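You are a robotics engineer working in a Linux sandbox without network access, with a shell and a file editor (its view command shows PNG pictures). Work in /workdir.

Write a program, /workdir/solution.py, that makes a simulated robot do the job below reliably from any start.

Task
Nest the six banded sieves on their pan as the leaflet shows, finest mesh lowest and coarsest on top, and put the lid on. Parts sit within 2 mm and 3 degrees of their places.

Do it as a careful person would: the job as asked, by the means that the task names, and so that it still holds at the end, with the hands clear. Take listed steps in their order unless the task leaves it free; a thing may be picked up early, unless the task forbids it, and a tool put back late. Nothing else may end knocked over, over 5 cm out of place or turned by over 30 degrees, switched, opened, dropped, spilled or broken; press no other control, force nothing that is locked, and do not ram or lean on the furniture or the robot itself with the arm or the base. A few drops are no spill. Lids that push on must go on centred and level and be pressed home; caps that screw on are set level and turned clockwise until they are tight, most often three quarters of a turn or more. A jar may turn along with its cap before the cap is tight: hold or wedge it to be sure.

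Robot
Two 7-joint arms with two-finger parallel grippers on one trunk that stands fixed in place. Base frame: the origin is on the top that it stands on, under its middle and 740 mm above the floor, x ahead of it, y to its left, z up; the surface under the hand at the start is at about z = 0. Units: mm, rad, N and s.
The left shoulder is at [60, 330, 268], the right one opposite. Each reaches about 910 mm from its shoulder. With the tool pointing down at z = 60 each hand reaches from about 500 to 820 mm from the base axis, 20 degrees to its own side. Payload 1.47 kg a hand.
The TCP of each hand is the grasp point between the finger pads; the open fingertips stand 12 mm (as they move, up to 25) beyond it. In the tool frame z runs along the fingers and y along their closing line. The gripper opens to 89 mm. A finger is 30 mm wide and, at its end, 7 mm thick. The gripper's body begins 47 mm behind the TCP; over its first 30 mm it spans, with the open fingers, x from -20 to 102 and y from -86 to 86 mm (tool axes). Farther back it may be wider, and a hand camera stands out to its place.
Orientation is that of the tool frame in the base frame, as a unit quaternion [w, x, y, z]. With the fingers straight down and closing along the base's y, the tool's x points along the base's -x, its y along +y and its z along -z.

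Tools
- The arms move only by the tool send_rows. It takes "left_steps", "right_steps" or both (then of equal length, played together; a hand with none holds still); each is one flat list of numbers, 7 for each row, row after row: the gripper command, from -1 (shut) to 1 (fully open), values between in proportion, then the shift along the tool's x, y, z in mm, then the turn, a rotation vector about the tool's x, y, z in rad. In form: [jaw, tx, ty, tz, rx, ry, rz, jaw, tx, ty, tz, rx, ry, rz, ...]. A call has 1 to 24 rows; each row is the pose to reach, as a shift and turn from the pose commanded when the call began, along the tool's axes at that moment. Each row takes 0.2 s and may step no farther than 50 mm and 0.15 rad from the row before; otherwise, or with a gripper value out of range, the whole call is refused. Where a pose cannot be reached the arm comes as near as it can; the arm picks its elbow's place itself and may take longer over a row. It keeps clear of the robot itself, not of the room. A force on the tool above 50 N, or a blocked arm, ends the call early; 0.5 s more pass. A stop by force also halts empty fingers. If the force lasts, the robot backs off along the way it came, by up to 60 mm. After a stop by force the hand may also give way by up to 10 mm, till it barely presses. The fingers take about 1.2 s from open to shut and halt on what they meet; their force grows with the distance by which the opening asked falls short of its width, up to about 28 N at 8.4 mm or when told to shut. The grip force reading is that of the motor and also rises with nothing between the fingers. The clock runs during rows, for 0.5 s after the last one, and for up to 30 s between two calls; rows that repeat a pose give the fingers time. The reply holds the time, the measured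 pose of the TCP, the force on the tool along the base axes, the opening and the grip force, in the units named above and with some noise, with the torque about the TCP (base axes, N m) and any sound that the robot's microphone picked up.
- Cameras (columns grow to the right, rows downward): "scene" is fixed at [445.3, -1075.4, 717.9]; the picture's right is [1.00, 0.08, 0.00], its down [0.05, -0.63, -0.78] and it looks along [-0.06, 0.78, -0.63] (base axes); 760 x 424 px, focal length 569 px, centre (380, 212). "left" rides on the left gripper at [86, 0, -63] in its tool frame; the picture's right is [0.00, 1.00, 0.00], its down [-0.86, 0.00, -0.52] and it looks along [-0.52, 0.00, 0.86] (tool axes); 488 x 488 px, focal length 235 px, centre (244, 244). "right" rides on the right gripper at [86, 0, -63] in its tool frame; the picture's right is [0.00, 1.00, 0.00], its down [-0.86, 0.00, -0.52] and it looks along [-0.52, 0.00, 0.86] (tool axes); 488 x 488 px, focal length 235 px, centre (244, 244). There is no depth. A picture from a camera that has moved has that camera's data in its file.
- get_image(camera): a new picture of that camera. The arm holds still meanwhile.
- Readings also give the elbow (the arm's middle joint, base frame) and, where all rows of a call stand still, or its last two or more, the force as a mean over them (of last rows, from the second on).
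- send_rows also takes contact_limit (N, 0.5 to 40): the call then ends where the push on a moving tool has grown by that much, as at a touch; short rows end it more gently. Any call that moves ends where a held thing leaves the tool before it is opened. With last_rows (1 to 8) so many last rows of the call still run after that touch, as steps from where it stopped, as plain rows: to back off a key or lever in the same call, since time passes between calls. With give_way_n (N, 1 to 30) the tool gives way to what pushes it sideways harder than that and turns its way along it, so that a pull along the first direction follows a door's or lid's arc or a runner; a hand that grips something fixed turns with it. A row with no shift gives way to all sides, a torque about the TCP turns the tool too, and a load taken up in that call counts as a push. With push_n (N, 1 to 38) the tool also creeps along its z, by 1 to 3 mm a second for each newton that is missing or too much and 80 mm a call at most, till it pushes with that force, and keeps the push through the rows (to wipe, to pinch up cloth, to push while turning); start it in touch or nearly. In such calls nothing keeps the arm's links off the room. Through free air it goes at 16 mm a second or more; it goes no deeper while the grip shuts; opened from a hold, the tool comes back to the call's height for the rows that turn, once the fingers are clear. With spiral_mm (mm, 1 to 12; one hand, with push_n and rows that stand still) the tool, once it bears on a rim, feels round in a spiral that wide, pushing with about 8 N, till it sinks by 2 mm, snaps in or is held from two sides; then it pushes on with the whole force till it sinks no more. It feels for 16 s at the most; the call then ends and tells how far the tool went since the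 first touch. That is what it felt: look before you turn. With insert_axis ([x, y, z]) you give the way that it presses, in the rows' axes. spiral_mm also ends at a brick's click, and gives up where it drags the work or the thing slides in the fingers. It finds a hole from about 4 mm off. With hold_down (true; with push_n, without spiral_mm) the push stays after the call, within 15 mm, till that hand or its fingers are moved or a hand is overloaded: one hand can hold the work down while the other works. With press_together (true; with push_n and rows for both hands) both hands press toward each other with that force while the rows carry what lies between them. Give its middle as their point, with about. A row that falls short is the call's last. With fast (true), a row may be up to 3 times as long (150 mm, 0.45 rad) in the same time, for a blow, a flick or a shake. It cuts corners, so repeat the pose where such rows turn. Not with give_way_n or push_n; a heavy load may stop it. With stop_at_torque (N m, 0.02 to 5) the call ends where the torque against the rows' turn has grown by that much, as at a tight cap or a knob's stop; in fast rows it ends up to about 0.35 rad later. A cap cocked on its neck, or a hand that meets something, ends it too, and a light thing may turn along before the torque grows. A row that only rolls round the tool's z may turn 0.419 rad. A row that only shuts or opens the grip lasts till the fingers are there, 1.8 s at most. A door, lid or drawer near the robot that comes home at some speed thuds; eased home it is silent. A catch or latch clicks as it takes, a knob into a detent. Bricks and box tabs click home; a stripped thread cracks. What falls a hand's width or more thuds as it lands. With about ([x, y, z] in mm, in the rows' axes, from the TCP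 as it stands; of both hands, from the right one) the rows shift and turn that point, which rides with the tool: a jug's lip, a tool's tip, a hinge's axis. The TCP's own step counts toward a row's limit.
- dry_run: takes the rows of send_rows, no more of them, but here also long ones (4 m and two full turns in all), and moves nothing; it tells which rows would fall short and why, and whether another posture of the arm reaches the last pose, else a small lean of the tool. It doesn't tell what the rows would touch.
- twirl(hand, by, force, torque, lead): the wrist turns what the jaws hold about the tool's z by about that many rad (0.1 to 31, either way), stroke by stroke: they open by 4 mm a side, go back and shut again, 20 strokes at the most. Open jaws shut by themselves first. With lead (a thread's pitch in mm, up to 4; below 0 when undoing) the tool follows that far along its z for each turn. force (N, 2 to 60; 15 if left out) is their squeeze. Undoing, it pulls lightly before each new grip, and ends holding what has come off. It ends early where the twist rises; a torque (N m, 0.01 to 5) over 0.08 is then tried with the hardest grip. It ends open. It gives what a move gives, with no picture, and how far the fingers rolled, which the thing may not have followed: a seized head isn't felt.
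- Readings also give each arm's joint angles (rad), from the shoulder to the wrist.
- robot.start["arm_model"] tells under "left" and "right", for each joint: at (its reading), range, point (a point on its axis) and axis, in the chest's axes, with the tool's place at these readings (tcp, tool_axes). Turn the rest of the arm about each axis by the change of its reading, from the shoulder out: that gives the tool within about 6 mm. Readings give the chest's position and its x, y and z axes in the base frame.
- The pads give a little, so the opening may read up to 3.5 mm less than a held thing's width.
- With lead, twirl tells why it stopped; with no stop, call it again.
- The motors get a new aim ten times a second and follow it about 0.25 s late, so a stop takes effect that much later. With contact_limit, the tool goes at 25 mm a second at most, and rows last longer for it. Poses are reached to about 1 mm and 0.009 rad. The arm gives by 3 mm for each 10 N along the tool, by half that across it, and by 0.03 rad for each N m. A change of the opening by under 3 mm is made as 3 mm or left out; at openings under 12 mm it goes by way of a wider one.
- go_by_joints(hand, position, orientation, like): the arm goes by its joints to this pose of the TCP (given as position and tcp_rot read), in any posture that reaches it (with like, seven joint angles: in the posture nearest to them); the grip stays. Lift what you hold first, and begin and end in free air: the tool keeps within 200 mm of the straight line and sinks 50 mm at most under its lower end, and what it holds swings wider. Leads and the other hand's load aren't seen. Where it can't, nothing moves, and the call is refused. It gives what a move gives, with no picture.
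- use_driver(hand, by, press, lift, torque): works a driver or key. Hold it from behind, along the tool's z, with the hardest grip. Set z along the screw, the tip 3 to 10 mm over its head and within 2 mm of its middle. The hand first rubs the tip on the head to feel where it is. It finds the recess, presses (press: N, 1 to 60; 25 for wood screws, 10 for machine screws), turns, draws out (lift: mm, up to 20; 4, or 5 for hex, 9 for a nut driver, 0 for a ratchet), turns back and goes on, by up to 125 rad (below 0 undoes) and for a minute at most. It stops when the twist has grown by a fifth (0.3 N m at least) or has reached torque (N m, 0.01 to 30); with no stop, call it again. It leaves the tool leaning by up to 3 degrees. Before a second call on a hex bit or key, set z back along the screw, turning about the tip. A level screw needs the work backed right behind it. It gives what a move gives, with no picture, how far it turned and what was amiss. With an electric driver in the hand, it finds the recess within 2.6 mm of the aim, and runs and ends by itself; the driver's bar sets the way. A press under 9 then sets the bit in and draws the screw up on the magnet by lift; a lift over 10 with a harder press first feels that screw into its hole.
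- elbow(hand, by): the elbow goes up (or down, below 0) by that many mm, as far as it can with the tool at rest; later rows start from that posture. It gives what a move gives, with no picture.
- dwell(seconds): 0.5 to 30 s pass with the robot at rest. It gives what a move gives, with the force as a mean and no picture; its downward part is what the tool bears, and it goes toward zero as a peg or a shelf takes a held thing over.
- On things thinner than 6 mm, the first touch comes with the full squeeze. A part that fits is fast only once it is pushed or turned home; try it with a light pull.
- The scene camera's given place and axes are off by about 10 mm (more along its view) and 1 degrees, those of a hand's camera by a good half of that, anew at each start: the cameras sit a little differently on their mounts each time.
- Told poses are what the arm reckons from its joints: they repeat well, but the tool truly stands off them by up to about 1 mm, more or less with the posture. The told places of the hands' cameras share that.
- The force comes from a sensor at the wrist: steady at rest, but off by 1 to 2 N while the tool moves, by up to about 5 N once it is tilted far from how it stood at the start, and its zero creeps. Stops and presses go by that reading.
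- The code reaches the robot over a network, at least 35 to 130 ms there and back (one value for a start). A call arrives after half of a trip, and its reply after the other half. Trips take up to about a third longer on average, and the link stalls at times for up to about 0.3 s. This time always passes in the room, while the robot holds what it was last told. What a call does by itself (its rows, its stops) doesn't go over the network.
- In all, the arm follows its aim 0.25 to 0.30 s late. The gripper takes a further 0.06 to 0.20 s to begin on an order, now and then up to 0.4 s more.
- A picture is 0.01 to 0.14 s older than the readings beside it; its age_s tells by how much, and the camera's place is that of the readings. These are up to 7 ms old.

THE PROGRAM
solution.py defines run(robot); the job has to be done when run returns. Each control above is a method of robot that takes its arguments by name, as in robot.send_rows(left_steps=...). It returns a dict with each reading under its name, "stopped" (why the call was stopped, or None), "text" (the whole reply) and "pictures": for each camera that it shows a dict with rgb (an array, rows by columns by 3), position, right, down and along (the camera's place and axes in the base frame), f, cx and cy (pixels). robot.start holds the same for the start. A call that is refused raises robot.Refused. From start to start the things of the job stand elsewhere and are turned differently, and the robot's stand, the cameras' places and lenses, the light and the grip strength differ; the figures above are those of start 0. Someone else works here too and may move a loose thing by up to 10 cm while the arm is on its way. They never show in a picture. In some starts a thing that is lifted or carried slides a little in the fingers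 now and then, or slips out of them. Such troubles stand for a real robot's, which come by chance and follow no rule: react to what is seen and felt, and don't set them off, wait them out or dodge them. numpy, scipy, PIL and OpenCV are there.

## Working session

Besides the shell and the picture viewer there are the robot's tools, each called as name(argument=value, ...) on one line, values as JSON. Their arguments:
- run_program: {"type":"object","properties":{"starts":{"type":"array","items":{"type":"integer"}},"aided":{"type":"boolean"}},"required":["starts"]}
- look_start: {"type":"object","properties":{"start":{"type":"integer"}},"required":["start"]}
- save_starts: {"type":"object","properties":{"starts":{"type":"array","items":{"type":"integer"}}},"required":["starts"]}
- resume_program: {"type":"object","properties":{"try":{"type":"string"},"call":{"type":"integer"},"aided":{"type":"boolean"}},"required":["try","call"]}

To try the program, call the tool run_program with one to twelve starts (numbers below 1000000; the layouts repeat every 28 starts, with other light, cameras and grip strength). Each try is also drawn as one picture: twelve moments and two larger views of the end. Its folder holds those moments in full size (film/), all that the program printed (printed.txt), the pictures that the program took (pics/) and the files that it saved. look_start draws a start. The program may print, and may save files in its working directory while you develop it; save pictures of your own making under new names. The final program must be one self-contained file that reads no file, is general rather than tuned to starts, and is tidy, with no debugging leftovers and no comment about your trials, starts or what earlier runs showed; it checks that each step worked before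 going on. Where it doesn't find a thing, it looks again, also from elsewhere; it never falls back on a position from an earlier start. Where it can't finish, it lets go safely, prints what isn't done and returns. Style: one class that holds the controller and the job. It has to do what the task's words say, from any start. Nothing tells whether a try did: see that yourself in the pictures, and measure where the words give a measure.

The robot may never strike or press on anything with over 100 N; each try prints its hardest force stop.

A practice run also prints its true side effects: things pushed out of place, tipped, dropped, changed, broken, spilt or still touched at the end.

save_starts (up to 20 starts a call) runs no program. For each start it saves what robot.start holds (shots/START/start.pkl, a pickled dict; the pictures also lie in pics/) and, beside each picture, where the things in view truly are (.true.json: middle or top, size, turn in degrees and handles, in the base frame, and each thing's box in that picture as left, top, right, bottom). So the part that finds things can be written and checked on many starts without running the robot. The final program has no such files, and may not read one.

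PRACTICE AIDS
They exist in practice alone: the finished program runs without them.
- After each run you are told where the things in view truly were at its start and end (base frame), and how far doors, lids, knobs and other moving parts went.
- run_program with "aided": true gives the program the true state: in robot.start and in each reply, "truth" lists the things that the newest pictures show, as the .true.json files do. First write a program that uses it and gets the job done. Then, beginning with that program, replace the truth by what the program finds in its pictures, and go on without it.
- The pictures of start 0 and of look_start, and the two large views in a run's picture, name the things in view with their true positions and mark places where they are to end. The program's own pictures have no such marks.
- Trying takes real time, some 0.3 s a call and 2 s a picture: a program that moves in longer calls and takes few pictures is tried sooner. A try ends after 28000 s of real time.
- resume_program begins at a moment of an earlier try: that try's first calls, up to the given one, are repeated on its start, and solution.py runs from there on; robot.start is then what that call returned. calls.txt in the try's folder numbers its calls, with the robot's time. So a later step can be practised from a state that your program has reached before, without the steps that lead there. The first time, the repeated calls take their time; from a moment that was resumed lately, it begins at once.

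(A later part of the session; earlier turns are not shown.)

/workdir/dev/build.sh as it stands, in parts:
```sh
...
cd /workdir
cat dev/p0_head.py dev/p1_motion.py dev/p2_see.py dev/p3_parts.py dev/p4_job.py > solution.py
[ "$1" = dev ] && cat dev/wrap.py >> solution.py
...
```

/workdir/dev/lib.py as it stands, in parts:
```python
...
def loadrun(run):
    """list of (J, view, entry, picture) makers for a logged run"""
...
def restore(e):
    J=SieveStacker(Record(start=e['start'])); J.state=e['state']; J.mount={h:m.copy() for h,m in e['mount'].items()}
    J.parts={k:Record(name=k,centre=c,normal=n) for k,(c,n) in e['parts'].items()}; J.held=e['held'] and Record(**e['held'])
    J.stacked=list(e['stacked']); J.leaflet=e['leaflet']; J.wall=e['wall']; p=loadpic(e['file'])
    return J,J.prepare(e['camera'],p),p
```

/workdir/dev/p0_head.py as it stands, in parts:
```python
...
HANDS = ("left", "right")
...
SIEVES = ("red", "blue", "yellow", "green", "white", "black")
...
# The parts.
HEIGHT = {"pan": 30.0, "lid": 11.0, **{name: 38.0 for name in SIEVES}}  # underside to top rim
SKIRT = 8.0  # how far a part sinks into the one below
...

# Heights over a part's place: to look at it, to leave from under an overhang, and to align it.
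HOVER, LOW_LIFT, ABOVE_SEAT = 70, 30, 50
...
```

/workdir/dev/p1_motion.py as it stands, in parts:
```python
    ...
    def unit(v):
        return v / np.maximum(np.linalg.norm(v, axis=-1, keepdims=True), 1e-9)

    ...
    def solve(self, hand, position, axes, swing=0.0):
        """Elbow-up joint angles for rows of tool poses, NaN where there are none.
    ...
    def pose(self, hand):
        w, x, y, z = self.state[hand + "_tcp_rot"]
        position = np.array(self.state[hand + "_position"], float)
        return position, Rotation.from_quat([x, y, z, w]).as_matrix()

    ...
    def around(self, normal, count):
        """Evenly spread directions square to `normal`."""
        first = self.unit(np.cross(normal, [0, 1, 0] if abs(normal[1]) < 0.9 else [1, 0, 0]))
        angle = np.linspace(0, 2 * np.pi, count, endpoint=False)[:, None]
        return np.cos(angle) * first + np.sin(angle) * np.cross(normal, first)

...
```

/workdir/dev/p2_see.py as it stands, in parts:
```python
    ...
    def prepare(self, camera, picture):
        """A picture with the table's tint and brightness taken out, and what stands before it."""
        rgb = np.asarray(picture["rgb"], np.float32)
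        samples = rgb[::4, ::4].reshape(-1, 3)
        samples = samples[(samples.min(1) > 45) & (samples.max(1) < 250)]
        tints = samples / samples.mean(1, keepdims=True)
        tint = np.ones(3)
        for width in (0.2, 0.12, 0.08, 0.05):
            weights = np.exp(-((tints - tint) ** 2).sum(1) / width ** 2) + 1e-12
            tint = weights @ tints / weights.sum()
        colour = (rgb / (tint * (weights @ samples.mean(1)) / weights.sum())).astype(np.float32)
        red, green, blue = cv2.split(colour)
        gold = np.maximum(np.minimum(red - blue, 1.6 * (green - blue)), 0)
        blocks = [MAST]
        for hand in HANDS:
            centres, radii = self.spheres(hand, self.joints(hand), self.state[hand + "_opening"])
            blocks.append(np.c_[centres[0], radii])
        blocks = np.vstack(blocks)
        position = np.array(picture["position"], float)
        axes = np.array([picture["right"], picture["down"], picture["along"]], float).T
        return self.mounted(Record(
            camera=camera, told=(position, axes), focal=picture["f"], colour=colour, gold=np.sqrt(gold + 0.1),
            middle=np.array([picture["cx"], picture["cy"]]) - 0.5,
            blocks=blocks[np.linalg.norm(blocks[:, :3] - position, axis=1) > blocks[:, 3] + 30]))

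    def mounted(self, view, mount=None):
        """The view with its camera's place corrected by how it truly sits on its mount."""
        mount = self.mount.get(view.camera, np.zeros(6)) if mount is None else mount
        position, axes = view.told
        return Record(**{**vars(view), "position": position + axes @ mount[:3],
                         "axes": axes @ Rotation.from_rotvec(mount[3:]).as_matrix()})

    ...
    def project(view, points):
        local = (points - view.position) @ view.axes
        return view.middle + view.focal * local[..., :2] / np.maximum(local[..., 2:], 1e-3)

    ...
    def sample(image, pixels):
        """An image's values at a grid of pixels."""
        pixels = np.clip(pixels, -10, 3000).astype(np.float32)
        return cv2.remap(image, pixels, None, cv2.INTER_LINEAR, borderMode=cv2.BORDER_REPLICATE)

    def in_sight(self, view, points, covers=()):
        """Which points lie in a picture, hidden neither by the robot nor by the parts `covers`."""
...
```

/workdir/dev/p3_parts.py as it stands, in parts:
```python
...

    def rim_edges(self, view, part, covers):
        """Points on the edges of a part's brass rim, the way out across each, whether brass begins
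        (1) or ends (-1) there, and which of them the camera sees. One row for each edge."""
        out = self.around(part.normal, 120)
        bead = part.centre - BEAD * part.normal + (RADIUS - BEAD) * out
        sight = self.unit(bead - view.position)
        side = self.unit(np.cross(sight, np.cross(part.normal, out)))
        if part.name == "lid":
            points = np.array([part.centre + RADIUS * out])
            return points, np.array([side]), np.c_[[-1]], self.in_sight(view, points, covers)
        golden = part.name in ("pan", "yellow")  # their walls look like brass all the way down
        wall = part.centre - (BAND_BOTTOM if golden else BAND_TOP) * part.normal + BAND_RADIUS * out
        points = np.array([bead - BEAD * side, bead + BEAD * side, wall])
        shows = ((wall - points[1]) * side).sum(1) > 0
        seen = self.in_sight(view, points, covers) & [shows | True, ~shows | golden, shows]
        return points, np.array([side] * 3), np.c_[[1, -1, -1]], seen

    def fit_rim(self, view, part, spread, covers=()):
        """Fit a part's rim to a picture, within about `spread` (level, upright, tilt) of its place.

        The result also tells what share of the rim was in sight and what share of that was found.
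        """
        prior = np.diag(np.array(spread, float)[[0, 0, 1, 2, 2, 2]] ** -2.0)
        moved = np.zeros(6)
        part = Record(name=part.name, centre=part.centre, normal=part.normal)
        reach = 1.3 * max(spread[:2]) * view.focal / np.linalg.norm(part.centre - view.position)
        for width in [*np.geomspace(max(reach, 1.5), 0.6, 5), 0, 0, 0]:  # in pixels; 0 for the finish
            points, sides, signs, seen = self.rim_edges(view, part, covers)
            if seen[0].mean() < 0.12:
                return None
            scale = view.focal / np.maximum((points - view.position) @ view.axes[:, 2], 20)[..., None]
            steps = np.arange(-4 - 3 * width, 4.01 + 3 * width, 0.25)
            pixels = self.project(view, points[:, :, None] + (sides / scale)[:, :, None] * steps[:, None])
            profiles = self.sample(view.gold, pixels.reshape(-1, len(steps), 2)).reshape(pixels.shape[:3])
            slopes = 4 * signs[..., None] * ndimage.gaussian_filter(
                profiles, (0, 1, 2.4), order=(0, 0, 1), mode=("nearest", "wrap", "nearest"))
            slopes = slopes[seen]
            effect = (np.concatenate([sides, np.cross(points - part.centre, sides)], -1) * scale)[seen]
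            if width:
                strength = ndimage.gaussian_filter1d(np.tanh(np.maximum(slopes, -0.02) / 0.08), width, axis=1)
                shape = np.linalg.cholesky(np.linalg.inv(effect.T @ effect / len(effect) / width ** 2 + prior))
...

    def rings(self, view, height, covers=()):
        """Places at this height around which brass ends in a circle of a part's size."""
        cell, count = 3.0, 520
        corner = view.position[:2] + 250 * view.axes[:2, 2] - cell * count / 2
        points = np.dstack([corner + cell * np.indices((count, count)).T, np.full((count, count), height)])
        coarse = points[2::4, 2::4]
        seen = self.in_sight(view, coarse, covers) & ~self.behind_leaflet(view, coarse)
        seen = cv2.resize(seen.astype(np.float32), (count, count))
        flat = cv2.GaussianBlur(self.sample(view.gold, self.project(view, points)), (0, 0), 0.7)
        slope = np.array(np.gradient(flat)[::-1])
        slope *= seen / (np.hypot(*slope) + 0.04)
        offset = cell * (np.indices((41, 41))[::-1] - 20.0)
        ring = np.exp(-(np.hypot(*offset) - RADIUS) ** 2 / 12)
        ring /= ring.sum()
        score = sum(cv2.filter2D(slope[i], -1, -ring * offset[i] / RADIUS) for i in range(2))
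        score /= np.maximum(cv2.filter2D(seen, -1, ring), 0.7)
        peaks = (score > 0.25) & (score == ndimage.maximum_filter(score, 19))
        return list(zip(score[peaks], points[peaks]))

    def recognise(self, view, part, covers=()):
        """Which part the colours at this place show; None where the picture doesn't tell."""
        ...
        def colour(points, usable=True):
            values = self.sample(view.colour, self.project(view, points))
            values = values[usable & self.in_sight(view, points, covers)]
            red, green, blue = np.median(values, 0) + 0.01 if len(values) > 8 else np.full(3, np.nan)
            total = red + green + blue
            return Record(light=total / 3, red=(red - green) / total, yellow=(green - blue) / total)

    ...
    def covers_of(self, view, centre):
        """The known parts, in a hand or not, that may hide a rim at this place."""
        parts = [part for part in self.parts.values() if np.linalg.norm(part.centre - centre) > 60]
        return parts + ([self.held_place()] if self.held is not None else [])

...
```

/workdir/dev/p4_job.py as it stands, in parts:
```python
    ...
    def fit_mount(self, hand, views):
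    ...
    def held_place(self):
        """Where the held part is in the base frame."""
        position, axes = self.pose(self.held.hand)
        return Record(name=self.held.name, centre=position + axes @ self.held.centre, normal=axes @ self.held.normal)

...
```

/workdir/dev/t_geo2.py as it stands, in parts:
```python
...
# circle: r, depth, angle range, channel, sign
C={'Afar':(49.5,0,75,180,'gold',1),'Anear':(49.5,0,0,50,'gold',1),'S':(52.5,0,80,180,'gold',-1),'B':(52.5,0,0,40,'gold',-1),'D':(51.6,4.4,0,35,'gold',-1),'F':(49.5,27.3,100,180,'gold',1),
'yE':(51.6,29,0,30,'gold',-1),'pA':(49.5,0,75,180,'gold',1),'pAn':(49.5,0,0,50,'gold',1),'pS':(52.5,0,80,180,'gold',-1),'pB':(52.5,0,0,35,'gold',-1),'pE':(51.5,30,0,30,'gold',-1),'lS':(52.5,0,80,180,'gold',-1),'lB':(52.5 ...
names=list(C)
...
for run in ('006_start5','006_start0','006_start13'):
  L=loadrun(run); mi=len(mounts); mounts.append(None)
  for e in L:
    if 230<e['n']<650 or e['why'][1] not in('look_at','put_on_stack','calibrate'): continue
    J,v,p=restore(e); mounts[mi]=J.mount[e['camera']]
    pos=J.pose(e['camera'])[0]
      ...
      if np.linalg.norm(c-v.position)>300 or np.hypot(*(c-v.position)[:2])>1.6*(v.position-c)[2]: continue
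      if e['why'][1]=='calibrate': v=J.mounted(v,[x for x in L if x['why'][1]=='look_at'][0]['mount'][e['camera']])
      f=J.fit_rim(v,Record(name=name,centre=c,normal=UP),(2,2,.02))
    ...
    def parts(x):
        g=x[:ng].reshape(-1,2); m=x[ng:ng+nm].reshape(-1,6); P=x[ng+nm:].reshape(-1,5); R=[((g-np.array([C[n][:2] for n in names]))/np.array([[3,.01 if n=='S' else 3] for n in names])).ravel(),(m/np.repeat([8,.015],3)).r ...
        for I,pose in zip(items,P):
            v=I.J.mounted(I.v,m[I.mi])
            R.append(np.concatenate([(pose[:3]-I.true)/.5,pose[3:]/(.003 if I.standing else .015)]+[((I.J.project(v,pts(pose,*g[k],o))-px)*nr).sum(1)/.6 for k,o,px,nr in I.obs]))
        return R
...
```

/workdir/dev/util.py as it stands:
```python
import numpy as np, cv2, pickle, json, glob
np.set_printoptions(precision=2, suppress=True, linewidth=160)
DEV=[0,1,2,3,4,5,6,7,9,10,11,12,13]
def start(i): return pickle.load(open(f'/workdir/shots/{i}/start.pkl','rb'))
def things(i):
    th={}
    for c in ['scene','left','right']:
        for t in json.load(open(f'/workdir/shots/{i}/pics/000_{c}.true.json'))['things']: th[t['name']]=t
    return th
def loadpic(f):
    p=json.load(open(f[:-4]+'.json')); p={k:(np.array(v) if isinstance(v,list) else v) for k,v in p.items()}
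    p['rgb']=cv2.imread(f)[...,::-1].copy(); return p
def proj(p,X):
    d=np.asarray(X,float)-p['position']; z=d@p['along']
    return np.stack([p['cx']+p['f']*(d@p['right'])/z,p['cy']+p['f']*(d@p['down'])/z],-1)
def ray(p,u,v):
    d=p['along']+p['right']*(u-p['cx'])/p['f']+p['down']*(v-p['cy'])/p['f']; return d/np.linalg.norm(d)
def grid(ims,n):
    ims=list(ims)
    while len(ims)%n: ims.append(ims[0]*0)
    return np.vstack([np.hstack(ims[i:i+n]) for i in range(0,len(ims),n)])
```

View /workdir/m1.png

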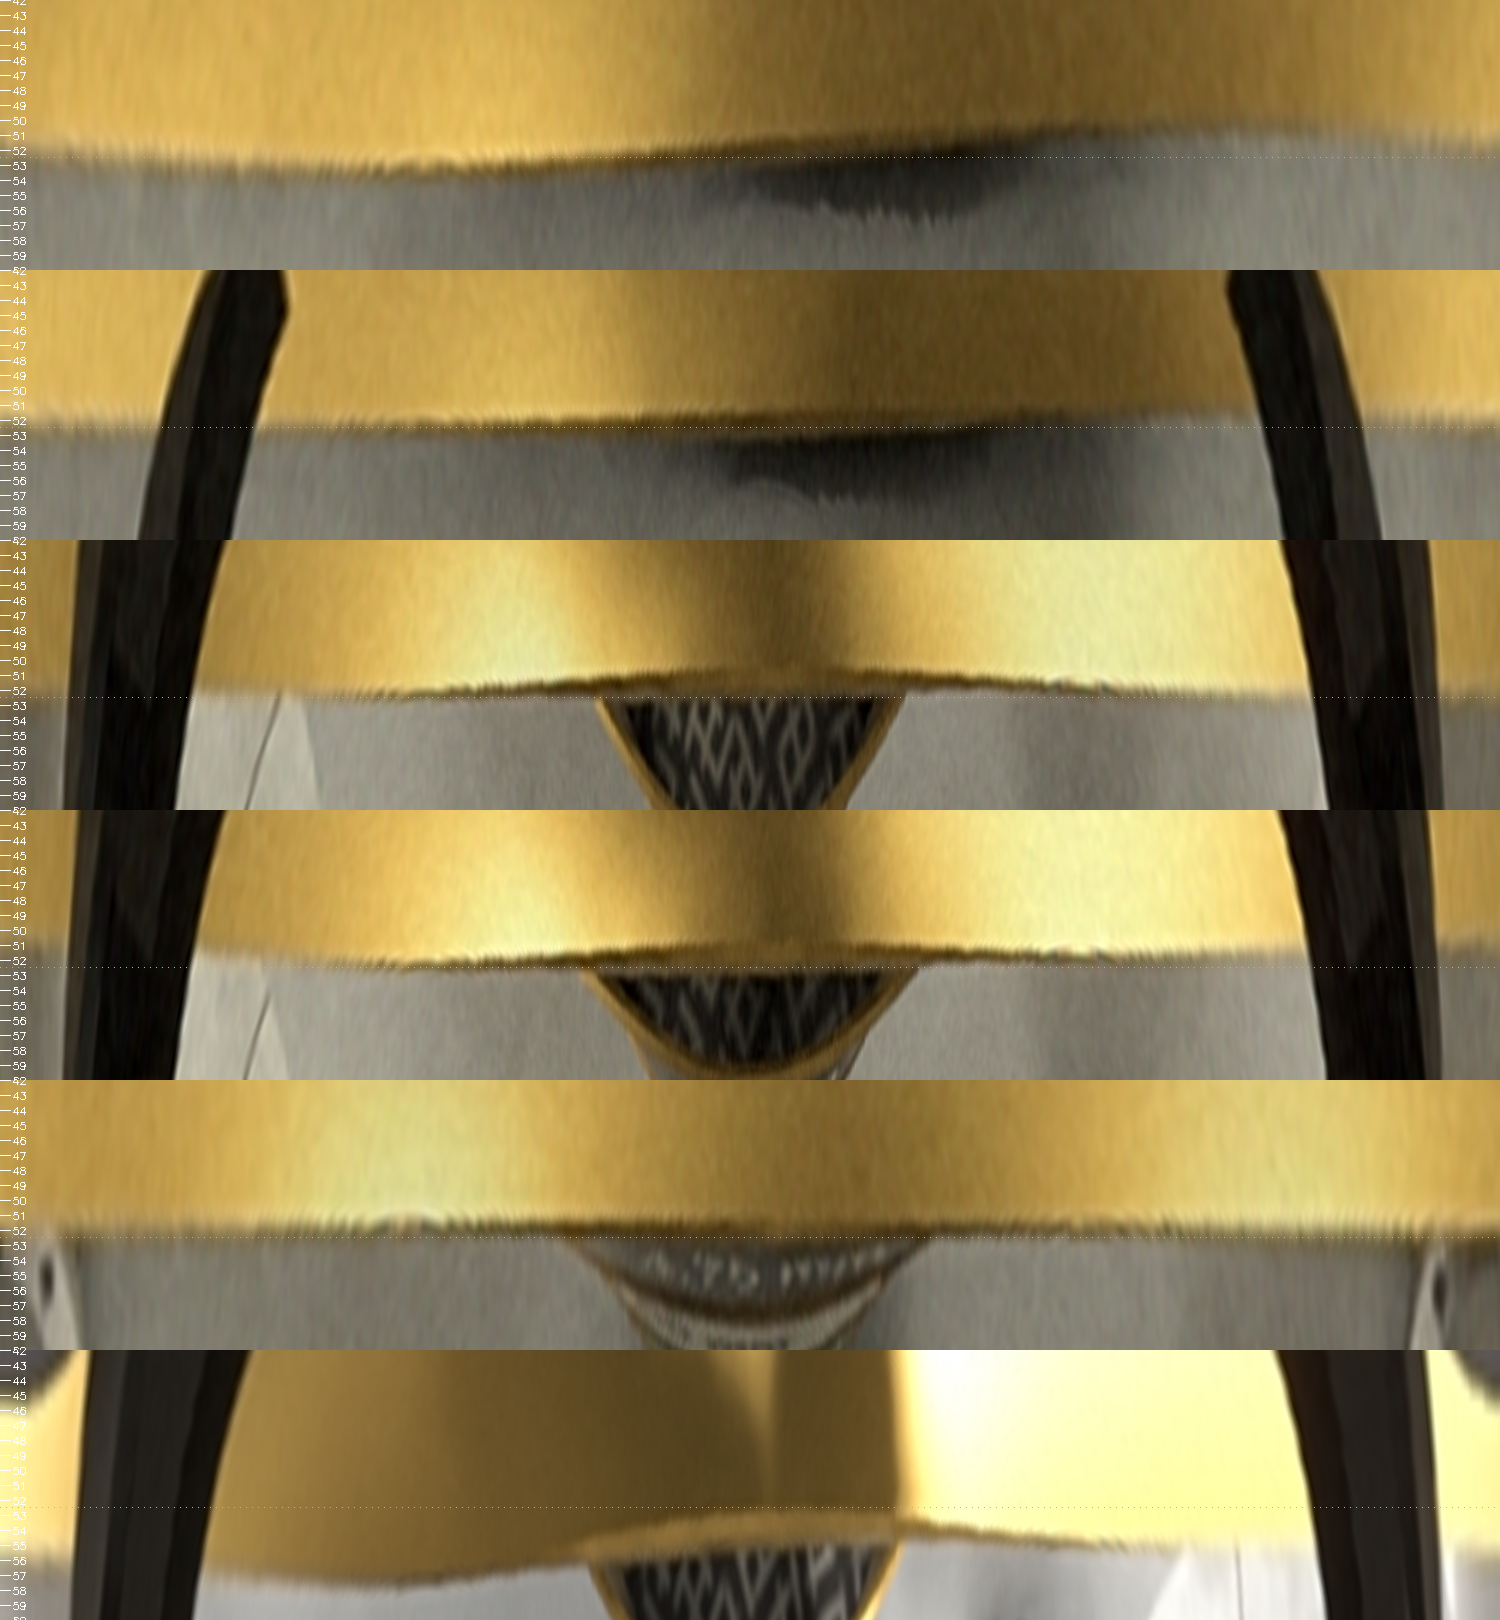

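```bash
cd /workdir; grep -v '^ #' runs/006_start5/printed.txt | tail -22 | cut -c1-200; python3 - <<'E'
exec(open('/workdir/dev/lib.py').read())
L=loadrun('006_start5')
for e in L[-8:]:
    p=loadpic(e['file']); print(e['n'],e['file'][-13:],e['why'],e['held'] and e['held']['name'],p['position'],e['state']['left_position'],p['f'],p.get('age_s'),e['true'].get('lid'))
E
```

```text
    note lid c[271.9  -52.17 216.03] tilt[ 2.6  -0.35] seen 1.00 found 1.00 TRUE [272.0, -52.0, 221.0] tilt 1 err [ 0.15 -0.2   0.52]
    note lid c[272.04 -52.19 215.32] tilt[2.3  0.31] seen 0.81 found 0.99 TRUE [272.0, -52.0, 221.0] tilt 1 err [ 0.26 -0.16 -0.19]
    held lid c[270.78 -53.76 261.39] tilt[-1.65  0.06] seen 0.00 found 0.00 TRUE [271.0, -53.0, 268.0] tilt 3 err [-0.38 -0.76 -1.11]
      in tool [-1.68 -0.19 30.51] [-1.01 -1.3 ]
    note black c[271.51 -52.7  213.03] tilt[-0.83 -0.05] seen 0.33 found 0.93 TRUE [272.0, -52.0, 194.0] tilt 1 err [-0.22 -0.69  0.03]
    held lid c[271.08 -52.78 244.92] tilt[-0.1   0.13] seen 0.00 found 0.00 TRUE [272.0, -52.0, 251.0] tilt 1 err [-0.93 -0.77 -0.58]
      in tool [-1.44 -0.27 30.13] [-0.98 -1.52]
    note black c[271.4  -52.74 213.07] tilt[-0.84 -0.06] seen 0.25 found 0.88 TRUE [272.0, -52.0, 194.0] tilt 1 err [-0.32 -0.72  0.07]
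    release lid c[271.73 -52.55 214.81] tilt[-0.21  0.08] seen 0.00 found 0.00 TRUE [272.0, -52.0, 251.0] tilt 1 err [ -0.29  -0.55 -30.69]
    note lid c[272.1  -52.33 215.74] tilt[ 0.99 -0.12] seen 1.00 found 1.00 TRUE [272.0, -52.0, 221.0] tilt 1 err [ 0.2  -0.34  0.23]
PLAN lid ('right', array([ 0.,  0., 29.]), np.float64(1.4), np.float64(1.4), 70) 0.1s
    note lid c[272.23 -52.4  215.78] tilt[ 1.26 -0.37] seen 1.00 found 0.99 TRUE [272.0, -52.0, 221.0] tilt 1 err [ 0.35 -0.44  0.28]
    note lid c[271.76 -52.25 215.1 ] tilt[0.62 0.38] seen 0.80 found 1.00 TRUE [272.0, -52.0, 221.0] tilt 1 err [-0.18 -0.21 -0.4 ]
    held lid c[270.73 -52.77 262.74] tilt[-0.44 -0.07] seen 0.00 found 0.00 TRUE [271.0, -52.0, 269.0] tilt 2 err [-0.31 -0.78 -0.76]
      in tool [-0.62 -0.31 29.57] [-0.49 -0.49]
    note black c[271.7  -52.75 213.08] tilt[-0.84 -0.06] seen 0.31 found 0.92 TRUE [272.0, -52.0, 194.0] tilt 1 err [-0.02 -0.73  0.08]
    held lid c[271.97 -52.47 244.5 ] tilt[-0.44  0.02] seen 0.00 found 0.00 TRUE [273.0, -52.0, 251.0] tilt 2 err [-1.08 -0.47 -1.  ]
      in tool [-0.18 -0.25 29.3 ] [-0.43 -0.55]
    note black c[271.65 -52.42 213.11] tilt[-0.85 -0.08] seen 0.22 found 0.92 TRUE [272.0, -52.0, 194.0] tilt 1 err [-0.07 -0.39  0.11]
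    release lid c[271.91 -52.35 214.7 ] tilt[-0.13  0.16] seen 0.00 found 0.00 TRUE [273.0, -52.0, 251.0] tilt 2 err [ -1.11  -0.33 -30.8 ]
    note lid c[271.81 -52.19 215.45] tilt[ 1.16 -0.15] seen 1.00 found 0.98 TRUE [272.0, -52.0, 221.0] tilt 1 err [-0.08 -0.2  -0.05]
The sieves are nested on their pan, with the lid on.
673 726_right.png ['step', 'put_on_stack'] lid [326.5  14.1 354.6] [106.3, 596.2, 440.1] 235.3 0.033 {'name': 'small sieve lid', 'centre': [271.0, -53.0, 268.0], 'size': [105.0, 105.0, 33.0], 'yaw': -49.0, 'tilt': 3, 'foot_top_z': [248.0, 288.0]}
675 728_right.png ['step', 'put_on_stack'] lid [329.3  15.  336.5] [106.3, 596.2, 440.1] 235.3 0.039 {'name': 'small sieve lid', 'centre': [272.0, -52.0, 251.0], 'size': [105.0, 105.0, 33.0], 'yaw': -49.0, 'tilt': 1, 'foot_top_z': [233.0, 269.0]}
681 734_right.png ['put_on_stack', 'look_at'] None [330.5  14.7 375.7] [106.3, 596.2, 440.1] 235.3 0.049 {'name': 'small sieve lid', 'centre': [272.0, -52.0, 221.0], 'size': [105.0, 105.0, 33.0], 'yaw': -49.0, 'tilt': 1, 'foot_top_z': [204.0, 239.0]}
684 737_right.png ['pick', 'look_at'] None [329.4  14.4 377.2] [106.3, 596.3, 440.1] 235.3 0.025 {'name': 'small sieve lid', 'centre': [272.0, -52.0, 221.0], 'size': [105.0, 105.0, 33.0], 'yaw': -49.0, 'tilt': 1, 'foot_top_z': [204.0, 239.0]}
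686 739_right.png ['pick', 'look_at'] None [329.4  13.3 340.4] [106.3, 596.3, 440.1] 235.3 0.026 {'name': 'small sieve lid', 'centre': [272.0, -52.0, 221.0], 'size': [105.0, 105.0, 33.0], 'yaw': -49.0, 'tilt': 1, 'foot_top_z': [204.0, 239.0]}
692 746_right.png ['step', 'put_on_stack'] lid [326.3  14.2 354.5] [106.3, 596.2, 440.1] 235.3 0.046 {'name': 'small sieve lid', 'centre': [271.0, -52.0, 269.0], 'size': [105.0, 105.0, 33.0], 'yaw': -49.0, 'tilt': 2, 'foot_top_z': [251.0, 287.0]}
694 748_right.png ['step', 'put_on_stack'] lid [327.5  14.4 336.3] [106.3, 596.2, 440.1] 235.3 0.053 {'name': 'small sieve lid', 'centre': [273.0, -52.0, 251.0], 'size': [105.0, 105.0, 33.0], 'yaw': -49.0, 'tilt': 2, 'foot_top_z': [233.0, 269.0]}
700 754_right.png ['put_on_stack', 'look_at'] None [327.2  13.9 376.1] [106.3, 596.2, 440.1] 235.3 0.029 {'name': 'small sieve lid', 'centre': [272.0, -52.0, 221.0], 'size': [105.0, 105.0, 33.0], 'yaw': -49.0, 'tilt': 1, 'foot_top_z': [204.0, 239.0]}
```

```bash
cd /workdir; python3 - <<'E'
s=open('dev/t_geo2.py').read()
s=s.replace("L=loadrun(run); mi=len(mounts); mounts.append(None)","L=loadrun(run); m0=len(mounts); mounts+=[np.zeros(6),np.zeros(6)]")
s=s.replace("J,v,p=restore(e); mounts[mi]=J.mount[e['camera']]","J,v,p=restore(e); mi=m0+HANDS.index(e['camera']); mounts[mi]=[x for x in L if x['camera']==e['camera']][-1]['mount'][e['camera']]")
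s=s.replace("v=J.mounted(v,[x for x in L if x['why'][1]=='look_at'][0]['mount'][e['camera']])","v=J.mounted(v,mounts[mi])")
s=s.replace("'Afar':(49.5,0,75,180,'gold',1)","'Afar':(49.5,0,75,180,'lum',1)").replace("'B':(52.5,0,0,40,'gold',-1)","'B':(52.5,0,0,40,'lum',-1)").replace("'pA':(49.5,0,75,180,'gold',1)","'pA':(49.5,0,75,180,'lum',1)").replace("'pB':(52.5,0,0,35,'gold',-1)","'pB':(52.5,0,0,35,'lum',-1)").replace("'lB':(52.5,0,0,40,'lum',-1)","'lB':(51.5,0,25,60,'lum',-1)")
s=s.replace("if 230<e['n']<650 or","if 230<e['n']<630 or e['why'][0]=='pick' and L[L.index(e)+1]['why'][0]=='pick' or").replace("for e in L:","for e in L[:-1]:").replace("L.index(e)","[x['n'] for x in L].index(e['n'])")
open('dev/t_geo2.py','w').write(s)
E
time python3 dev/t_geo2.py
```

```text
149
0 {'Afar': [49.45, 0.01], 'Anear': [49.01, 1.12], 'S': [52.65, 0.01], 'B': [52.33, 0.32], 'D': [51.59, 4.82], 'F': [49.44, 27.28], 'yE': [51.63, 29.47], 'pA': [49.73, 0.84], 'pAn': [49.73, 0.66], 'pS': [52.71, 0.36], 'pB': [52.41, 0.52], 'pE': [51.64, 29.47], 'lS': [53.02, 1.42], 'lB': [51.75, 2.18], 'lE': [52.65, 0.99]} 0.18250232591047996
1 {'Afar': [49.6, 0.15], 'Anear': [49.18, 0.55], 'S': [52.73, 0.0], 'B': [52.44, -0.03], 'D': [51.74, 4.31], 'F': [49.46, 27.19], 'yE': [51.9, 28.6], 'pA': [49.84, 0.59], 'pAn': [49.76, 0.03], 'pS': [52.78, 0.08], 'pB': [52.4, 0.3], 'pE': [51.6, 29.27], 'lS': [53.18, 1.3], 'lB': [51.89, 2.91], 'lE': [52.33, 2.31]} 0.1578309556813786
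2 {'Afar': [49.6, 0.18], 'Anear': [49.23, 0.41], 'S': [52.71, 0.0], 'B': [52.48, -0.19], 'D': [51.76, 4.25], 'F': [49.5, 27.26], 'yE': [52.02, 28.14], 'pA': [49.77, 0.5], 'pAn': [49.73, -0.02], 'pS': [52.77, 0.05], 'pB': [52.57, 0.07], 'pE': [51.68, 29.13], 'lS': [53.2, 1.24], 'lB': [51.93, 3.67], 'lE': [52.14, 2.96]} 0.1459351828279015
3 {'Afar': [49.58, 0.18], 'Anear': [49.25, 0.36], 'S': [52.7, 0.0], 'B': [52.49, -0.22], 'D': [51.76, 4.26], 'F': [49.49, 27.26], 'yE': [52.06, 28.0], 'pA': [49.71, 0.44], 'pAn': [49.75, -0.04], 'pS': [52.75, 0.03], 'pB': [52.62, 0.01], 'pE': [51.72, 29.1], 'lS': [53.19, 1.23], 'lB': [51.97, 4.24], 'lE': [52.07, 3.23]} 0.14031730879632032
[[-0.61 -0.46 -8.6 ]
 [-2.1  -0.73  0.08]
 [ 0.    0.    0.  ]
 [ 2.74  1.53 -4.9 ]
 [ 0.    0.    0.  ]
 [ 2.7   7.88 -1.84]] [[ 0.2  -0.16  0.07]
 [-0.1   0.2   0.19]
 [ 0.    0.    0.  ]
 [ 0.27  0.27  0.05]
 [ 0.    0.    0.  ]
 [-0.44  0.09 -0.13]]
pan 9 [-0.1 -0.   0. ]
red 19 [-0.08  0.1  -0.03]
blue 15 [-0.17  0.15 -0.  ]
yellow 22 [-0.08 -0.04  0.04]
green 18 [ 0.2  -0.18  0.08]
white 15 [-0.15 -0.12 -0.08]
black 32 [ 0.04 -0.25  0.15]
lid 19 [-0.05 -0.05 -0.01]
held 0 [-0.08 -0.05 -0.01] [0.3  0.28 0.28]
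held 1 [ 0.04 -0.11  0.11] [0.43 0.67 0.59]
Afar 4635 [(75, 0.01), (90, -0.01), (105, -0.04), (120, -0.06), (135, -0.04), (150, -0.02), (165, 0.0)] 0.1026412712511573
Anear 2753 [(0, -0.0), (15, 0.01), (30, 0.03), (45, -0.01)] 0.17260759393406422
S 3990 [(75, -0.03), (90, -0.02), (105, 0.02), (120, 0.05), (135, 0.04), (150, 0.05), (165, 0.02)] 0.12454215832318014
B 2368 [(0, -0.02), (15, 0.01), (30, -0.02)] 0.1920222510970208
D 2212 [(0, 0.01), (15, -0.02), (30, 0.03)] 0.21511735495647238
F 3247 [(90, 0.02), (105, 0.05), (120, -0.01), (135, -0.0), (150, -0.02), (165, -0.04)] 0.139789752400442
yE 252 [(0, 0.02), (15, -0.01)] 0.13110023801142018
pA 322 [(75, -0.05), (90, -0.07), (105, -0.06), (120, 0.02), (135, -0.06), (150, 0.01), (165, 0.01)] 0.09261879217551824
pAn 24 [] 0.18067521675103687
pS 300 [(75, 0.04), (90, 0.07), (105, 0.07), (120, 0.05), (135, 0.08), (150, -0.02), (165, -0.07)] 0.11066272729647667
pB 188 [(0, -0.03), (15, 0.01), (30, 0.11)] 0.08264159258169554
pE 160 [(0, -0.01), (15, -0.0)] 0.09956972377132217
lS 641 [(75, 0.03), (90, 0.04), (105, -0.07), (120, -0.05), (135, -0.12), (150, -0.01), (165, 0.13)] 0.10854102830498712
lB 274 [(15, 0.06), (30, 0.04), (45, 0.06)] 0.36632579855307035
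lE 324 [(0, -0.09), (15, 0.24), (30, -0.25)] 0.2720698404678201
real	1m54.532s
user	2m16.192s
sys	0m0.733s
```

```bash
cd /workdir; cp -r dev /tmp/dev_backup_1; python3 - <<'E'
import re
s=open('dev/p0_head.py').read()
a=s.index('HEIGHT = {'); b=s.index('# Heights over')
s=s[:a]+'''HEIGHT = {"pan": 30.0, "lid": 10.0, **{name: 38.0 for name in SIEVES}}  # underside to top rim
SKIRT = 8.0  # how far a part sinks into the one below
RADIUS, BORE = 52.5, 49.5  # of the flat top of a rim, outside and inside
BAND_RADIUS, BAND_TOP, BAND_BOTTOM = 51.5, 4.3, 29.0  # the coloured band; depths under the rim
MESH_DEPTH = 27.3
WALL_GRIP = 50.0  # from a sieve's axis to the middle of the fingers that hold its wall
KNOB_HEIGHT, KNOB_WIDTH = 23.0, 22.0

'''+s[b:]
open('dev/p0_head.py','w').write(s)

s=open('dev/p2_see.py').read()
s=s.replace("""colour=colour, gold=np.sqrt(gold + 0.1),""","""colour=colour,
            gold=np.sqrt(gold + 0.1), light=np.sqrt(colour.mean(2) + 0.05),""")
open('dev/p2_see.py','w').write(s)

s=open('dev/p3_parts.py').read()
a=s.index('    def rim_edges'); b=s.index('    def rings')
s=s[:a]+'''    def rim_edges(self, view, part, covers):
        """The edges of a part's rim, one row for each: their points, the way across them out of the
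        brass, whether brightness rather than colour marks them, and whether the camera sees them."""
        out = self.around(part.normal, 120)
        inner, outer = part.centre + BORE * out, part.centre + RADIUS * out
        sight = self.unit(outer - view.position)
        side = self.unit(np.cross(sight, np.cross(part.normal, out)))
        never = np.zeros(len(out), bool)
        if part.name == "lid":
            points = outer - (HEIGHT["lid"] - SKIRT) * part.normal * (side @ part.normal < 0)[:, None]
            return points[None], side[None], never[None], self.in_sight(view, points[None], covers)
        golden = part.name in ("pan", "yellow")  # their walls look like brass all the way down
        wall = part.centre - (BAND_BOTTOM if golden else BAND_TOP) * part.normal + BAND_RADIUS * out
        strip = ((wall - outer) * side).sum(1) * view.focal / np.linalg.norm(part.centre - view.position)
        walled = np.linalg.norm(BORE * out - MESH_DEPTH * (sight / (sight @ part.normal)[:, None] - part.normal),
                                axis=1) > BORE
        points = np.array([inner, outer, wall])
        shown = [walled | (part.name != "pan"), (strip < 0) | (strip > 1.5),
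                 (strip >= 0) & (not golden or part.centre[2] < 50)]
        return points, np.array([-side, side, side]), np.array([walled, strip > 0, never]), self.in_sight(
            view, points, covers) & shown

    def fit_rim(self, view, part, spread, covers=()):
        """Fit a part's rim to a picture, within about `spread` (level, upright, tilt) of its place.

        The result also tells what share of the rim was in sight and what share of that was found.
        """
        prior = np.diag(np.array(spread, float)[[0, 0, 1, 2, 2, 2]] ** -2.0)
        moved = np.zeros(6)
        part = Record(name=part.name, centre=part.centre, normal=part.normal)
        reach = 1.3 * max(spread[:2]) * view.focal / np.linalg.norm(part.centre - view.position)
        for width in [*np.geomspace(max(reach, 1.5), 0.6, 5), 0, 0, 0]:  # in pixels; 0 for the finish
            points, sides, bright, seen = self.rim_edges(view, part, covers)
            if seen.any(0).mean() < 0.12:
                return None
            scale = view.focal / np.maximum((points - view.position) @ view.axes[:, 2], 20)[..., None]
            steps = np.arange(-4 - 3 * width, 4.01 + 3 * width, 0.25)
            across = steps + np.where(bright, 0, 0.3)[..., None]  # colours bleed a little
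            pixels = self.project(view, points[:, :, None] + (sides / scale)[:, :, None] * across[..., None])
            light, gold = (self.sample(image, pixels.reshape(-1, len(steps), 2)).reshape(across.shape)
                           for image in (view.light, view.gold))
            slopes = -4 * ndimage.gaussian_filter(np.where(bright[..., None], light, gold), (0, 1, 2.4),
                                                  order=(0, 0, 1), mode=("nearest", "wrap", "nearest"))[seen]
            effect = (np.concatenate([sides, np.cross(points - part.centre, sides)], -1) * scale)[seen]
            if width:
                strength = ndimage.gaussian_filter1d(np.tanh(np.maximum(slopes, -0.02) / 0.08), width, axis=1)
                shape = np.linalg.cholesky(np.linalg.inv(effect.T @ effect / len(effect) / width ** 2 + prior))
                trials = self.random.normal(size=(1500, 6)) * self.random.uniform(0, 1.2, (1500, 1)) @ shape.T
                index = np.clip(np.rint((trials @ effect.T - steps[0]) * 4).astype(int), 0, len(steps) - 1)
                doubt = 0.004 * ((trials + moved) ** 2 @ np.diag(prior))
                change = trials[np.argmax(strength[np.arange(len(effect)), index].mean(1) - doubt)]
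            else:
                peak = np.clip((slopes * np.exp(-steps ** 2 / 8)).argmax(1), 1, len(steps) - 2)
                before, top, after = (slopes[np.arange(len(peak)), peak + i] for i in (-1, 0, 1))
                offset = steps[peak] + 0.25 * np.clip((after - before) / np.maximum(
                    2 * (2 * top - before - after), 1e-6), -3, 3)
                weight = np.clip(top / 0.1, 0, 1) ** 2 / (1 + (offset / 0.5) ** 2)
                change = np.linalg.solve(effect.T @ (weight[:, None] * effect) + prior,
                                         effect.T @ (weight * offset) - prior @ moved)
            moved += change
            part.centre = part.centre + change[:3]
            part.normal = Rotation.from_rotvec(change[3:]).apply(part.normal)
        part.seen = seen.any(0).mean()
        part.found = np.mean((top > 0.025) & (np.abs(offset) < 0.9))
        part.offsets = np.full(seen.shape, np.nan); part.offsets[seen] = offset
        part.tops = np.full(seen.shape, np.nan); part.tops[seen] = top
        return part

'''+s[b:]
open('dev/p3_parts.py','w').write(s)
E
cat > dev/t_fit.py <<'E'
exec(open('/workdir/dev/lib.py').read())
import collections
def mid(part): return part.centre-part.normal*(HEIGHT[part.name]/2 if part.name!='lid' else -6.5)
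S=collections.defaultdict(list)
for run in sys.argv[1:]:
  L=loadrun(run); mount={}
  for h in HANDS:
    cal=[e for e in L if e['why'][1]=='calibrate' and e['camera']==h][-5:]
    if cal:
        J,_,_=restore(cal[-1]); J.parts={k:Record(name=k,centre=np.r_[p.centre[:2],HEIGHT[k]] if k=='lid' else p.centre,normal=p.normal) for k,p in J.parts.items()}
        J.fit_mount(h,[restore(e)[1] for e in cal]); mount[h]=J.mount[h]; print(run,h,mount[h][:3],np.degrees(mount[h][3:]),np.linalg.norm(J.debug[1],axis=1).round(1))
  for i,e in enumerate(L):
    if 230<e['n']<630 or e['why'][1] not in('look_at','put_on_stack'): continue
    if e['why'][0]=='pick' and i+1<len(L) and L[i+1]['why'][0]=='pick': continue
    J,v,p=restore(e); J.mount.update(mount); v=J.mounted(v); pos=J.pose(e['camera'])[0]
    if J.held: todo=[('held',J.held_place(),(2,2,.03)),('below',J.parts[J.stacked[-1]],(3,.3,.003))]
    else: todo=[(e['why'][0],min(J.parts.values(),key=lambda k:np.linalg.norm(k.centre-pos)),(4,2,.02))]
    for tag,part,sp in todo:
        t=e['true'].get(part.name)
        if not t: continue
        if tag=='below': part=Record(name=part.name,centre=np.r_[part.centre[:2],t['centre'][2]+HEIGHT[part.name]/2],normal=part.normal)
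        cov=[] if tag=='held' else J.covers_of(v,part.centre)
        f=J.fit_rim(v,part,sp,cov)
        if f is None: print('NONE',run,e['n'],tag,part.name); continue
        if tag=='held': pos,ax=J.pose(e['camera']); J.held.centre,J.held.normal=(f.centre-pos)@ax,f.normal@ax
        r=J.recognise(v,f,cov); ax=J.pose(e['camera'])[1]; err=mid(f)-t['centre']
        if r not in(part.name,) and tag!='held': print('REC',run,e['n'],tag,part.name,r,[{k:round(float(x),2) for k,x in vars(d).items()} for d in J.debug[:2]] if part.name!='lid' else '')
        S[tag,part.name if part.name in('pan','lid','yellow') else 'sieve'].append(np.r_[err@ax,np.degrees(f.normal@ax)[:2],np.degrees(np.hypot(*f.normal[:2]))-t['tilt'],f.found,f.seen])
for k in sorted(S): a=np.array(S[k]); print(k,len(a),'mean',a.mean(0),'std',a.std(0)[:6],'minfound',a[:,6].min().round(2))
E
python3 dev/t_fit.py 006_start0 006_start5 006_start13
```

```text
006_start0 right [ 2.99  1.6  -4.82] [0.21 0.24 0.09] [0.2 0.2 0.5 0.3 0.4 0.1 0.6 1.2 1.4]
REC 006_start0 34 below pan None [{'light': 0.43, 'red': 0.06, 'yellow': 0.15}, {'light': nan, 'red': nan, 'yellow': nan}]
REC 006_start0 69 below blue None [{'light': 0.58, 'red': -0.0, 'yellow': -0.04}, {'light': 0.51, 'red': 0.05, 'yellow': 0.1}]
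REC 006_start0 71 below blue None [{'light': 0.53, 'red': -0.01, 'yellow': -0.04}, {'light': nan, 'red': nan, 'yellow': nan}]
REC 006_start0 90 below yellow None [{'light': 0.73, 'red': 0.07, 'yellow': 0.16}, {'light': nan, 'red': nan, 'yellow': nan}]
REC 006_start0 92 below yellow None [{'light': 0.74, 'red': 0.07, 'yellow': 0.18}, {'light': nan, 'red': nan, 'yellow': nan}]
REC 006_start0 139 put_on_stack black None [{'light': 0.45, 'red': 0.01, 'yellow': -0.0}, {'light': 0.51, 'red': 0.02, 'yellow': 0.02}]
REC 006_start0 157 put_on_stack black None [{'light': 0.46, 'red': 0.0, 'yellow': 0.02}, {'light': 0.56, 'red': 0.01, 'yellow': 0.03}]
REC 006_start0 170 below black None [{'light': 0.55, 'red': 0.01, 'yellow': 0.03}, {'light': nan, 'red': nan, 'yellow': nan}]
REC 006_start0 172 below black None [{'light': 0.53, 'red': 0.01, 'yellow': 0.02}, {'light': nan, 'red': nan, 'yellow': nan}]
006_start5 left [-0.52 -0.37 -8.8 ] [ 0.24 -0.14 -0.07] [0.5 0.3 0.3 0.3 0.  0.8 0.5 0.3 0.4 0.2 0.3 0.4]
006_start5 right [-2.03 -0.65  0.92] [-0.27  0.18  0.15] [0.8 1.1 0.8 1.  0.6]
REC 006_start5 47 below pan None [{'light': 0.37, 'red': 0.07, 'yellow': 0.14}, {'light': nan, 'red': nan, 'yellow': nan}]
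REC 006_start5 108 below yellow None [{'light': 0.62, 'red': 0.06, 'yellow': 0.17}, {'light': nan, 'red': nan, 'yellow': nan}]
REC 006_start5 121 pick white None [{'light': 0.72, 'red': 0.01, 'yellow': 0.02}, {'light': 0.65, 'red': 0.01, 'yellow': 0.02}]
REC 006_start5 635 below black None [{'light': 0.61, 'red': 0.01, 'yellow': 0.02}, {'light': nan, 'red': nan, 'yellow': nan}]
REC 006_start5 637 below black None [{'light': 0.58, 'red': 0.01, 'yellow': 0.03}, {'light': nan, 'red': nan, 'yellow': nan}]
REC 006_start5 654 below black None [{'light': 0.63, 'red': 0.01, 'yellow': 0.02}, {'light': nan, 'red': nan, 'yellow': nan}]
REC 006_start5 656 below black None [{'light': 0.61, 'red': 0.01, 'yellow': 0.03}, {'light': nan, 'red': nan, 'yellow': nan}]
REC 006_start5 673 below black None [{'light': 0.6, 'red': 0.01, 'yellow': 0.02}, {'light': nan, 'red': nan, 'yellow': nan}]
REC 006_start5 675 below black None [{'light': 0.58, 'red': 0.01, 'yellow': 0.03}, {'light': nan, 'red': nan, 'yellow': nan}]
REC 006_start5 692 below black None [{'light': 0.58, 'red': 0.02, 'yellow': 0.03}, {'light': nan, 'red': nan, 'yellow': nan}]
REC 006_start5 694 below black None [{'light': 0.58, 'red': 0.01, 'yellow': 0.02}, {'light': nan, 'red': nan, 'yellow': nan}]
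006_start13 right [ 2.96  7.52 -1.81] [-0.55  0.01 -0.06] [0.1 0.3 0.3 0.1 0.3 0.2 0.6 0.8 0.4]
REC 006_start13 71 below pan None [{'light': 0.41, 'red': 0.05, 'yellow': 0.11}, {'light': nan, 'red': nan, 'yellow': nan}]
REC 006_start13 73 below pan None [{'light': 0.43, 'red': 0.06, 'yellow': 0.11}, {'light': nan, 'red': nan, 'yellow': nan}]
REC 006_start13 135 below yellow None [{'light': 0.79, 'red': 0.07, 'yellow': 0.17}, {'light': nan, 'red': nan, 'yellow': nan}]
REC 006_start13 147 below yellow None [{'light': 0.8, 'red': 0.07, 'yellow': 0.18}, {'light': nan, 'red': nan, 'yellow': nan}]
REC 006_start13 149 below yellow None [{'light': 0.77, 'red': 0.08, 'yellow': 0.18}, {'light': nan, 'red': nan, 'yellow': nan}]
REC 006_start13 166 below yellow None [{'light': 0.66, 'red': 0.06, 'yellow': 0.15}, {'light': nan, 'red': nan, 'yellow': nan}]
REC 006_start13 172 below yellow None [{'light': 0.68, 'red': 0.07, 'yellow': 0.15}, {'light': nan, 'red': nan, 'yellow': nan}]
REC 006_start13 178 below yellow None [{'light': 0.66, 'red': 0.06, 'yellow': 0.14}, {'light': nan, 'red': nan, 'yellow': nan}]
REC 006_start13 184 below yellow None [{'light': 0.67, 'red': 0.06, 'yellow': 0.14}, {'light': nan, 'red': nan, 'yellow': nan}]
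REC 006_start13 190 below yellow None [{'light': 0.67, 'red': 0.06, 'yellow': 0.14}, {'light': nan, 'red': nan, 'yellow': nan}]
('below', 'pan') 6 mean [-0.26  0.17 -0.03  0.04  0.12  0.04  0.89  0.38] std [0.39 0.14 0.03 0.28 0.58 0.02] minfound 0.81
('below', 'sieve') 40 mean [ 0.15  0.17 -0.01 -0.53  0.13  0.14  0.97  0.37] std [0.28 0.38 0.04 0.4  1.02 0.56] minfound 0.88
('below', 'yellow') 12 mean [-0.24  0.34 -0.   -0.46 -0.02 -0.33  0.69  0.35] std [0.28 0.41 0.02 0.56 0.46 0.9 ] minfound 0.53
('held', 'lid') 10 mean [-0.69  0.05 -0.2  -1.36 -0.66 -0.22  0.95  0.65] std [0.26 0.39 0.38 0.45 0.8  0.37] minfound 0.87
('held', 'sieve') 42 mean [-0.13  0.11  0.23  0.29  0.04 -0.18  0.86  0.59] std [0.32 0.39 0.36 0.31 0.27 0.34] minfound 0.73
('held', 'yellow') 6 mean [-0.28  0.13 -0.05  0.54 -0.02 -0.1   0.81  0.56] std [0.21 0.29 0.26 0.17 0.08 0.38] minfound 0.74
('pick', 'lid') 4 mean [-0.14  0.1  -0.46 -0.23 -0.51  0.13  1.    0.81] std [0.29 0.4  0.23 0.32 0.24 0.63] minfound 0.99
('pick', 'sieve') 19 mean [0.01 0.2  0.07 0.33 0.06 0.05 0.99 0.8 ] std [0.3  0.3  0.24 0.2  0.2  0.22] minfound 0.91
('pick', 'yellow') 3 mean [ 0.25  0.37 -0.01  0.5  -0.01  0.13  0.95  0.79] std [0.01 0.17 0.2  0.07 0.27 0.07] minfound 0.92
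('put_on_stack', 'lid') 5 mean [-0.21  0.14 -0.78 -0.12  0.44  0.11  0.97  1.  ] std [0.22 0.22 0.2  0.7  0.55 0.48] minfound 0.9
('put_on_stack', 'sieve') 17 mean [ 0.02  0.23  0.05 -0.34  0.29 -0.03  0.99  0.88] std [0.38 0.29 0.38 0.63 0.72 0.43] minfound 0.96
('put_on_stack', 'yellow') 3 mean [-0.25  0.17  0.19 -0.06  0.09  0.11  0.94  0.87] std [0.2  0.37 0.48 0.29 0.93 0.16] minfound 0.92
```

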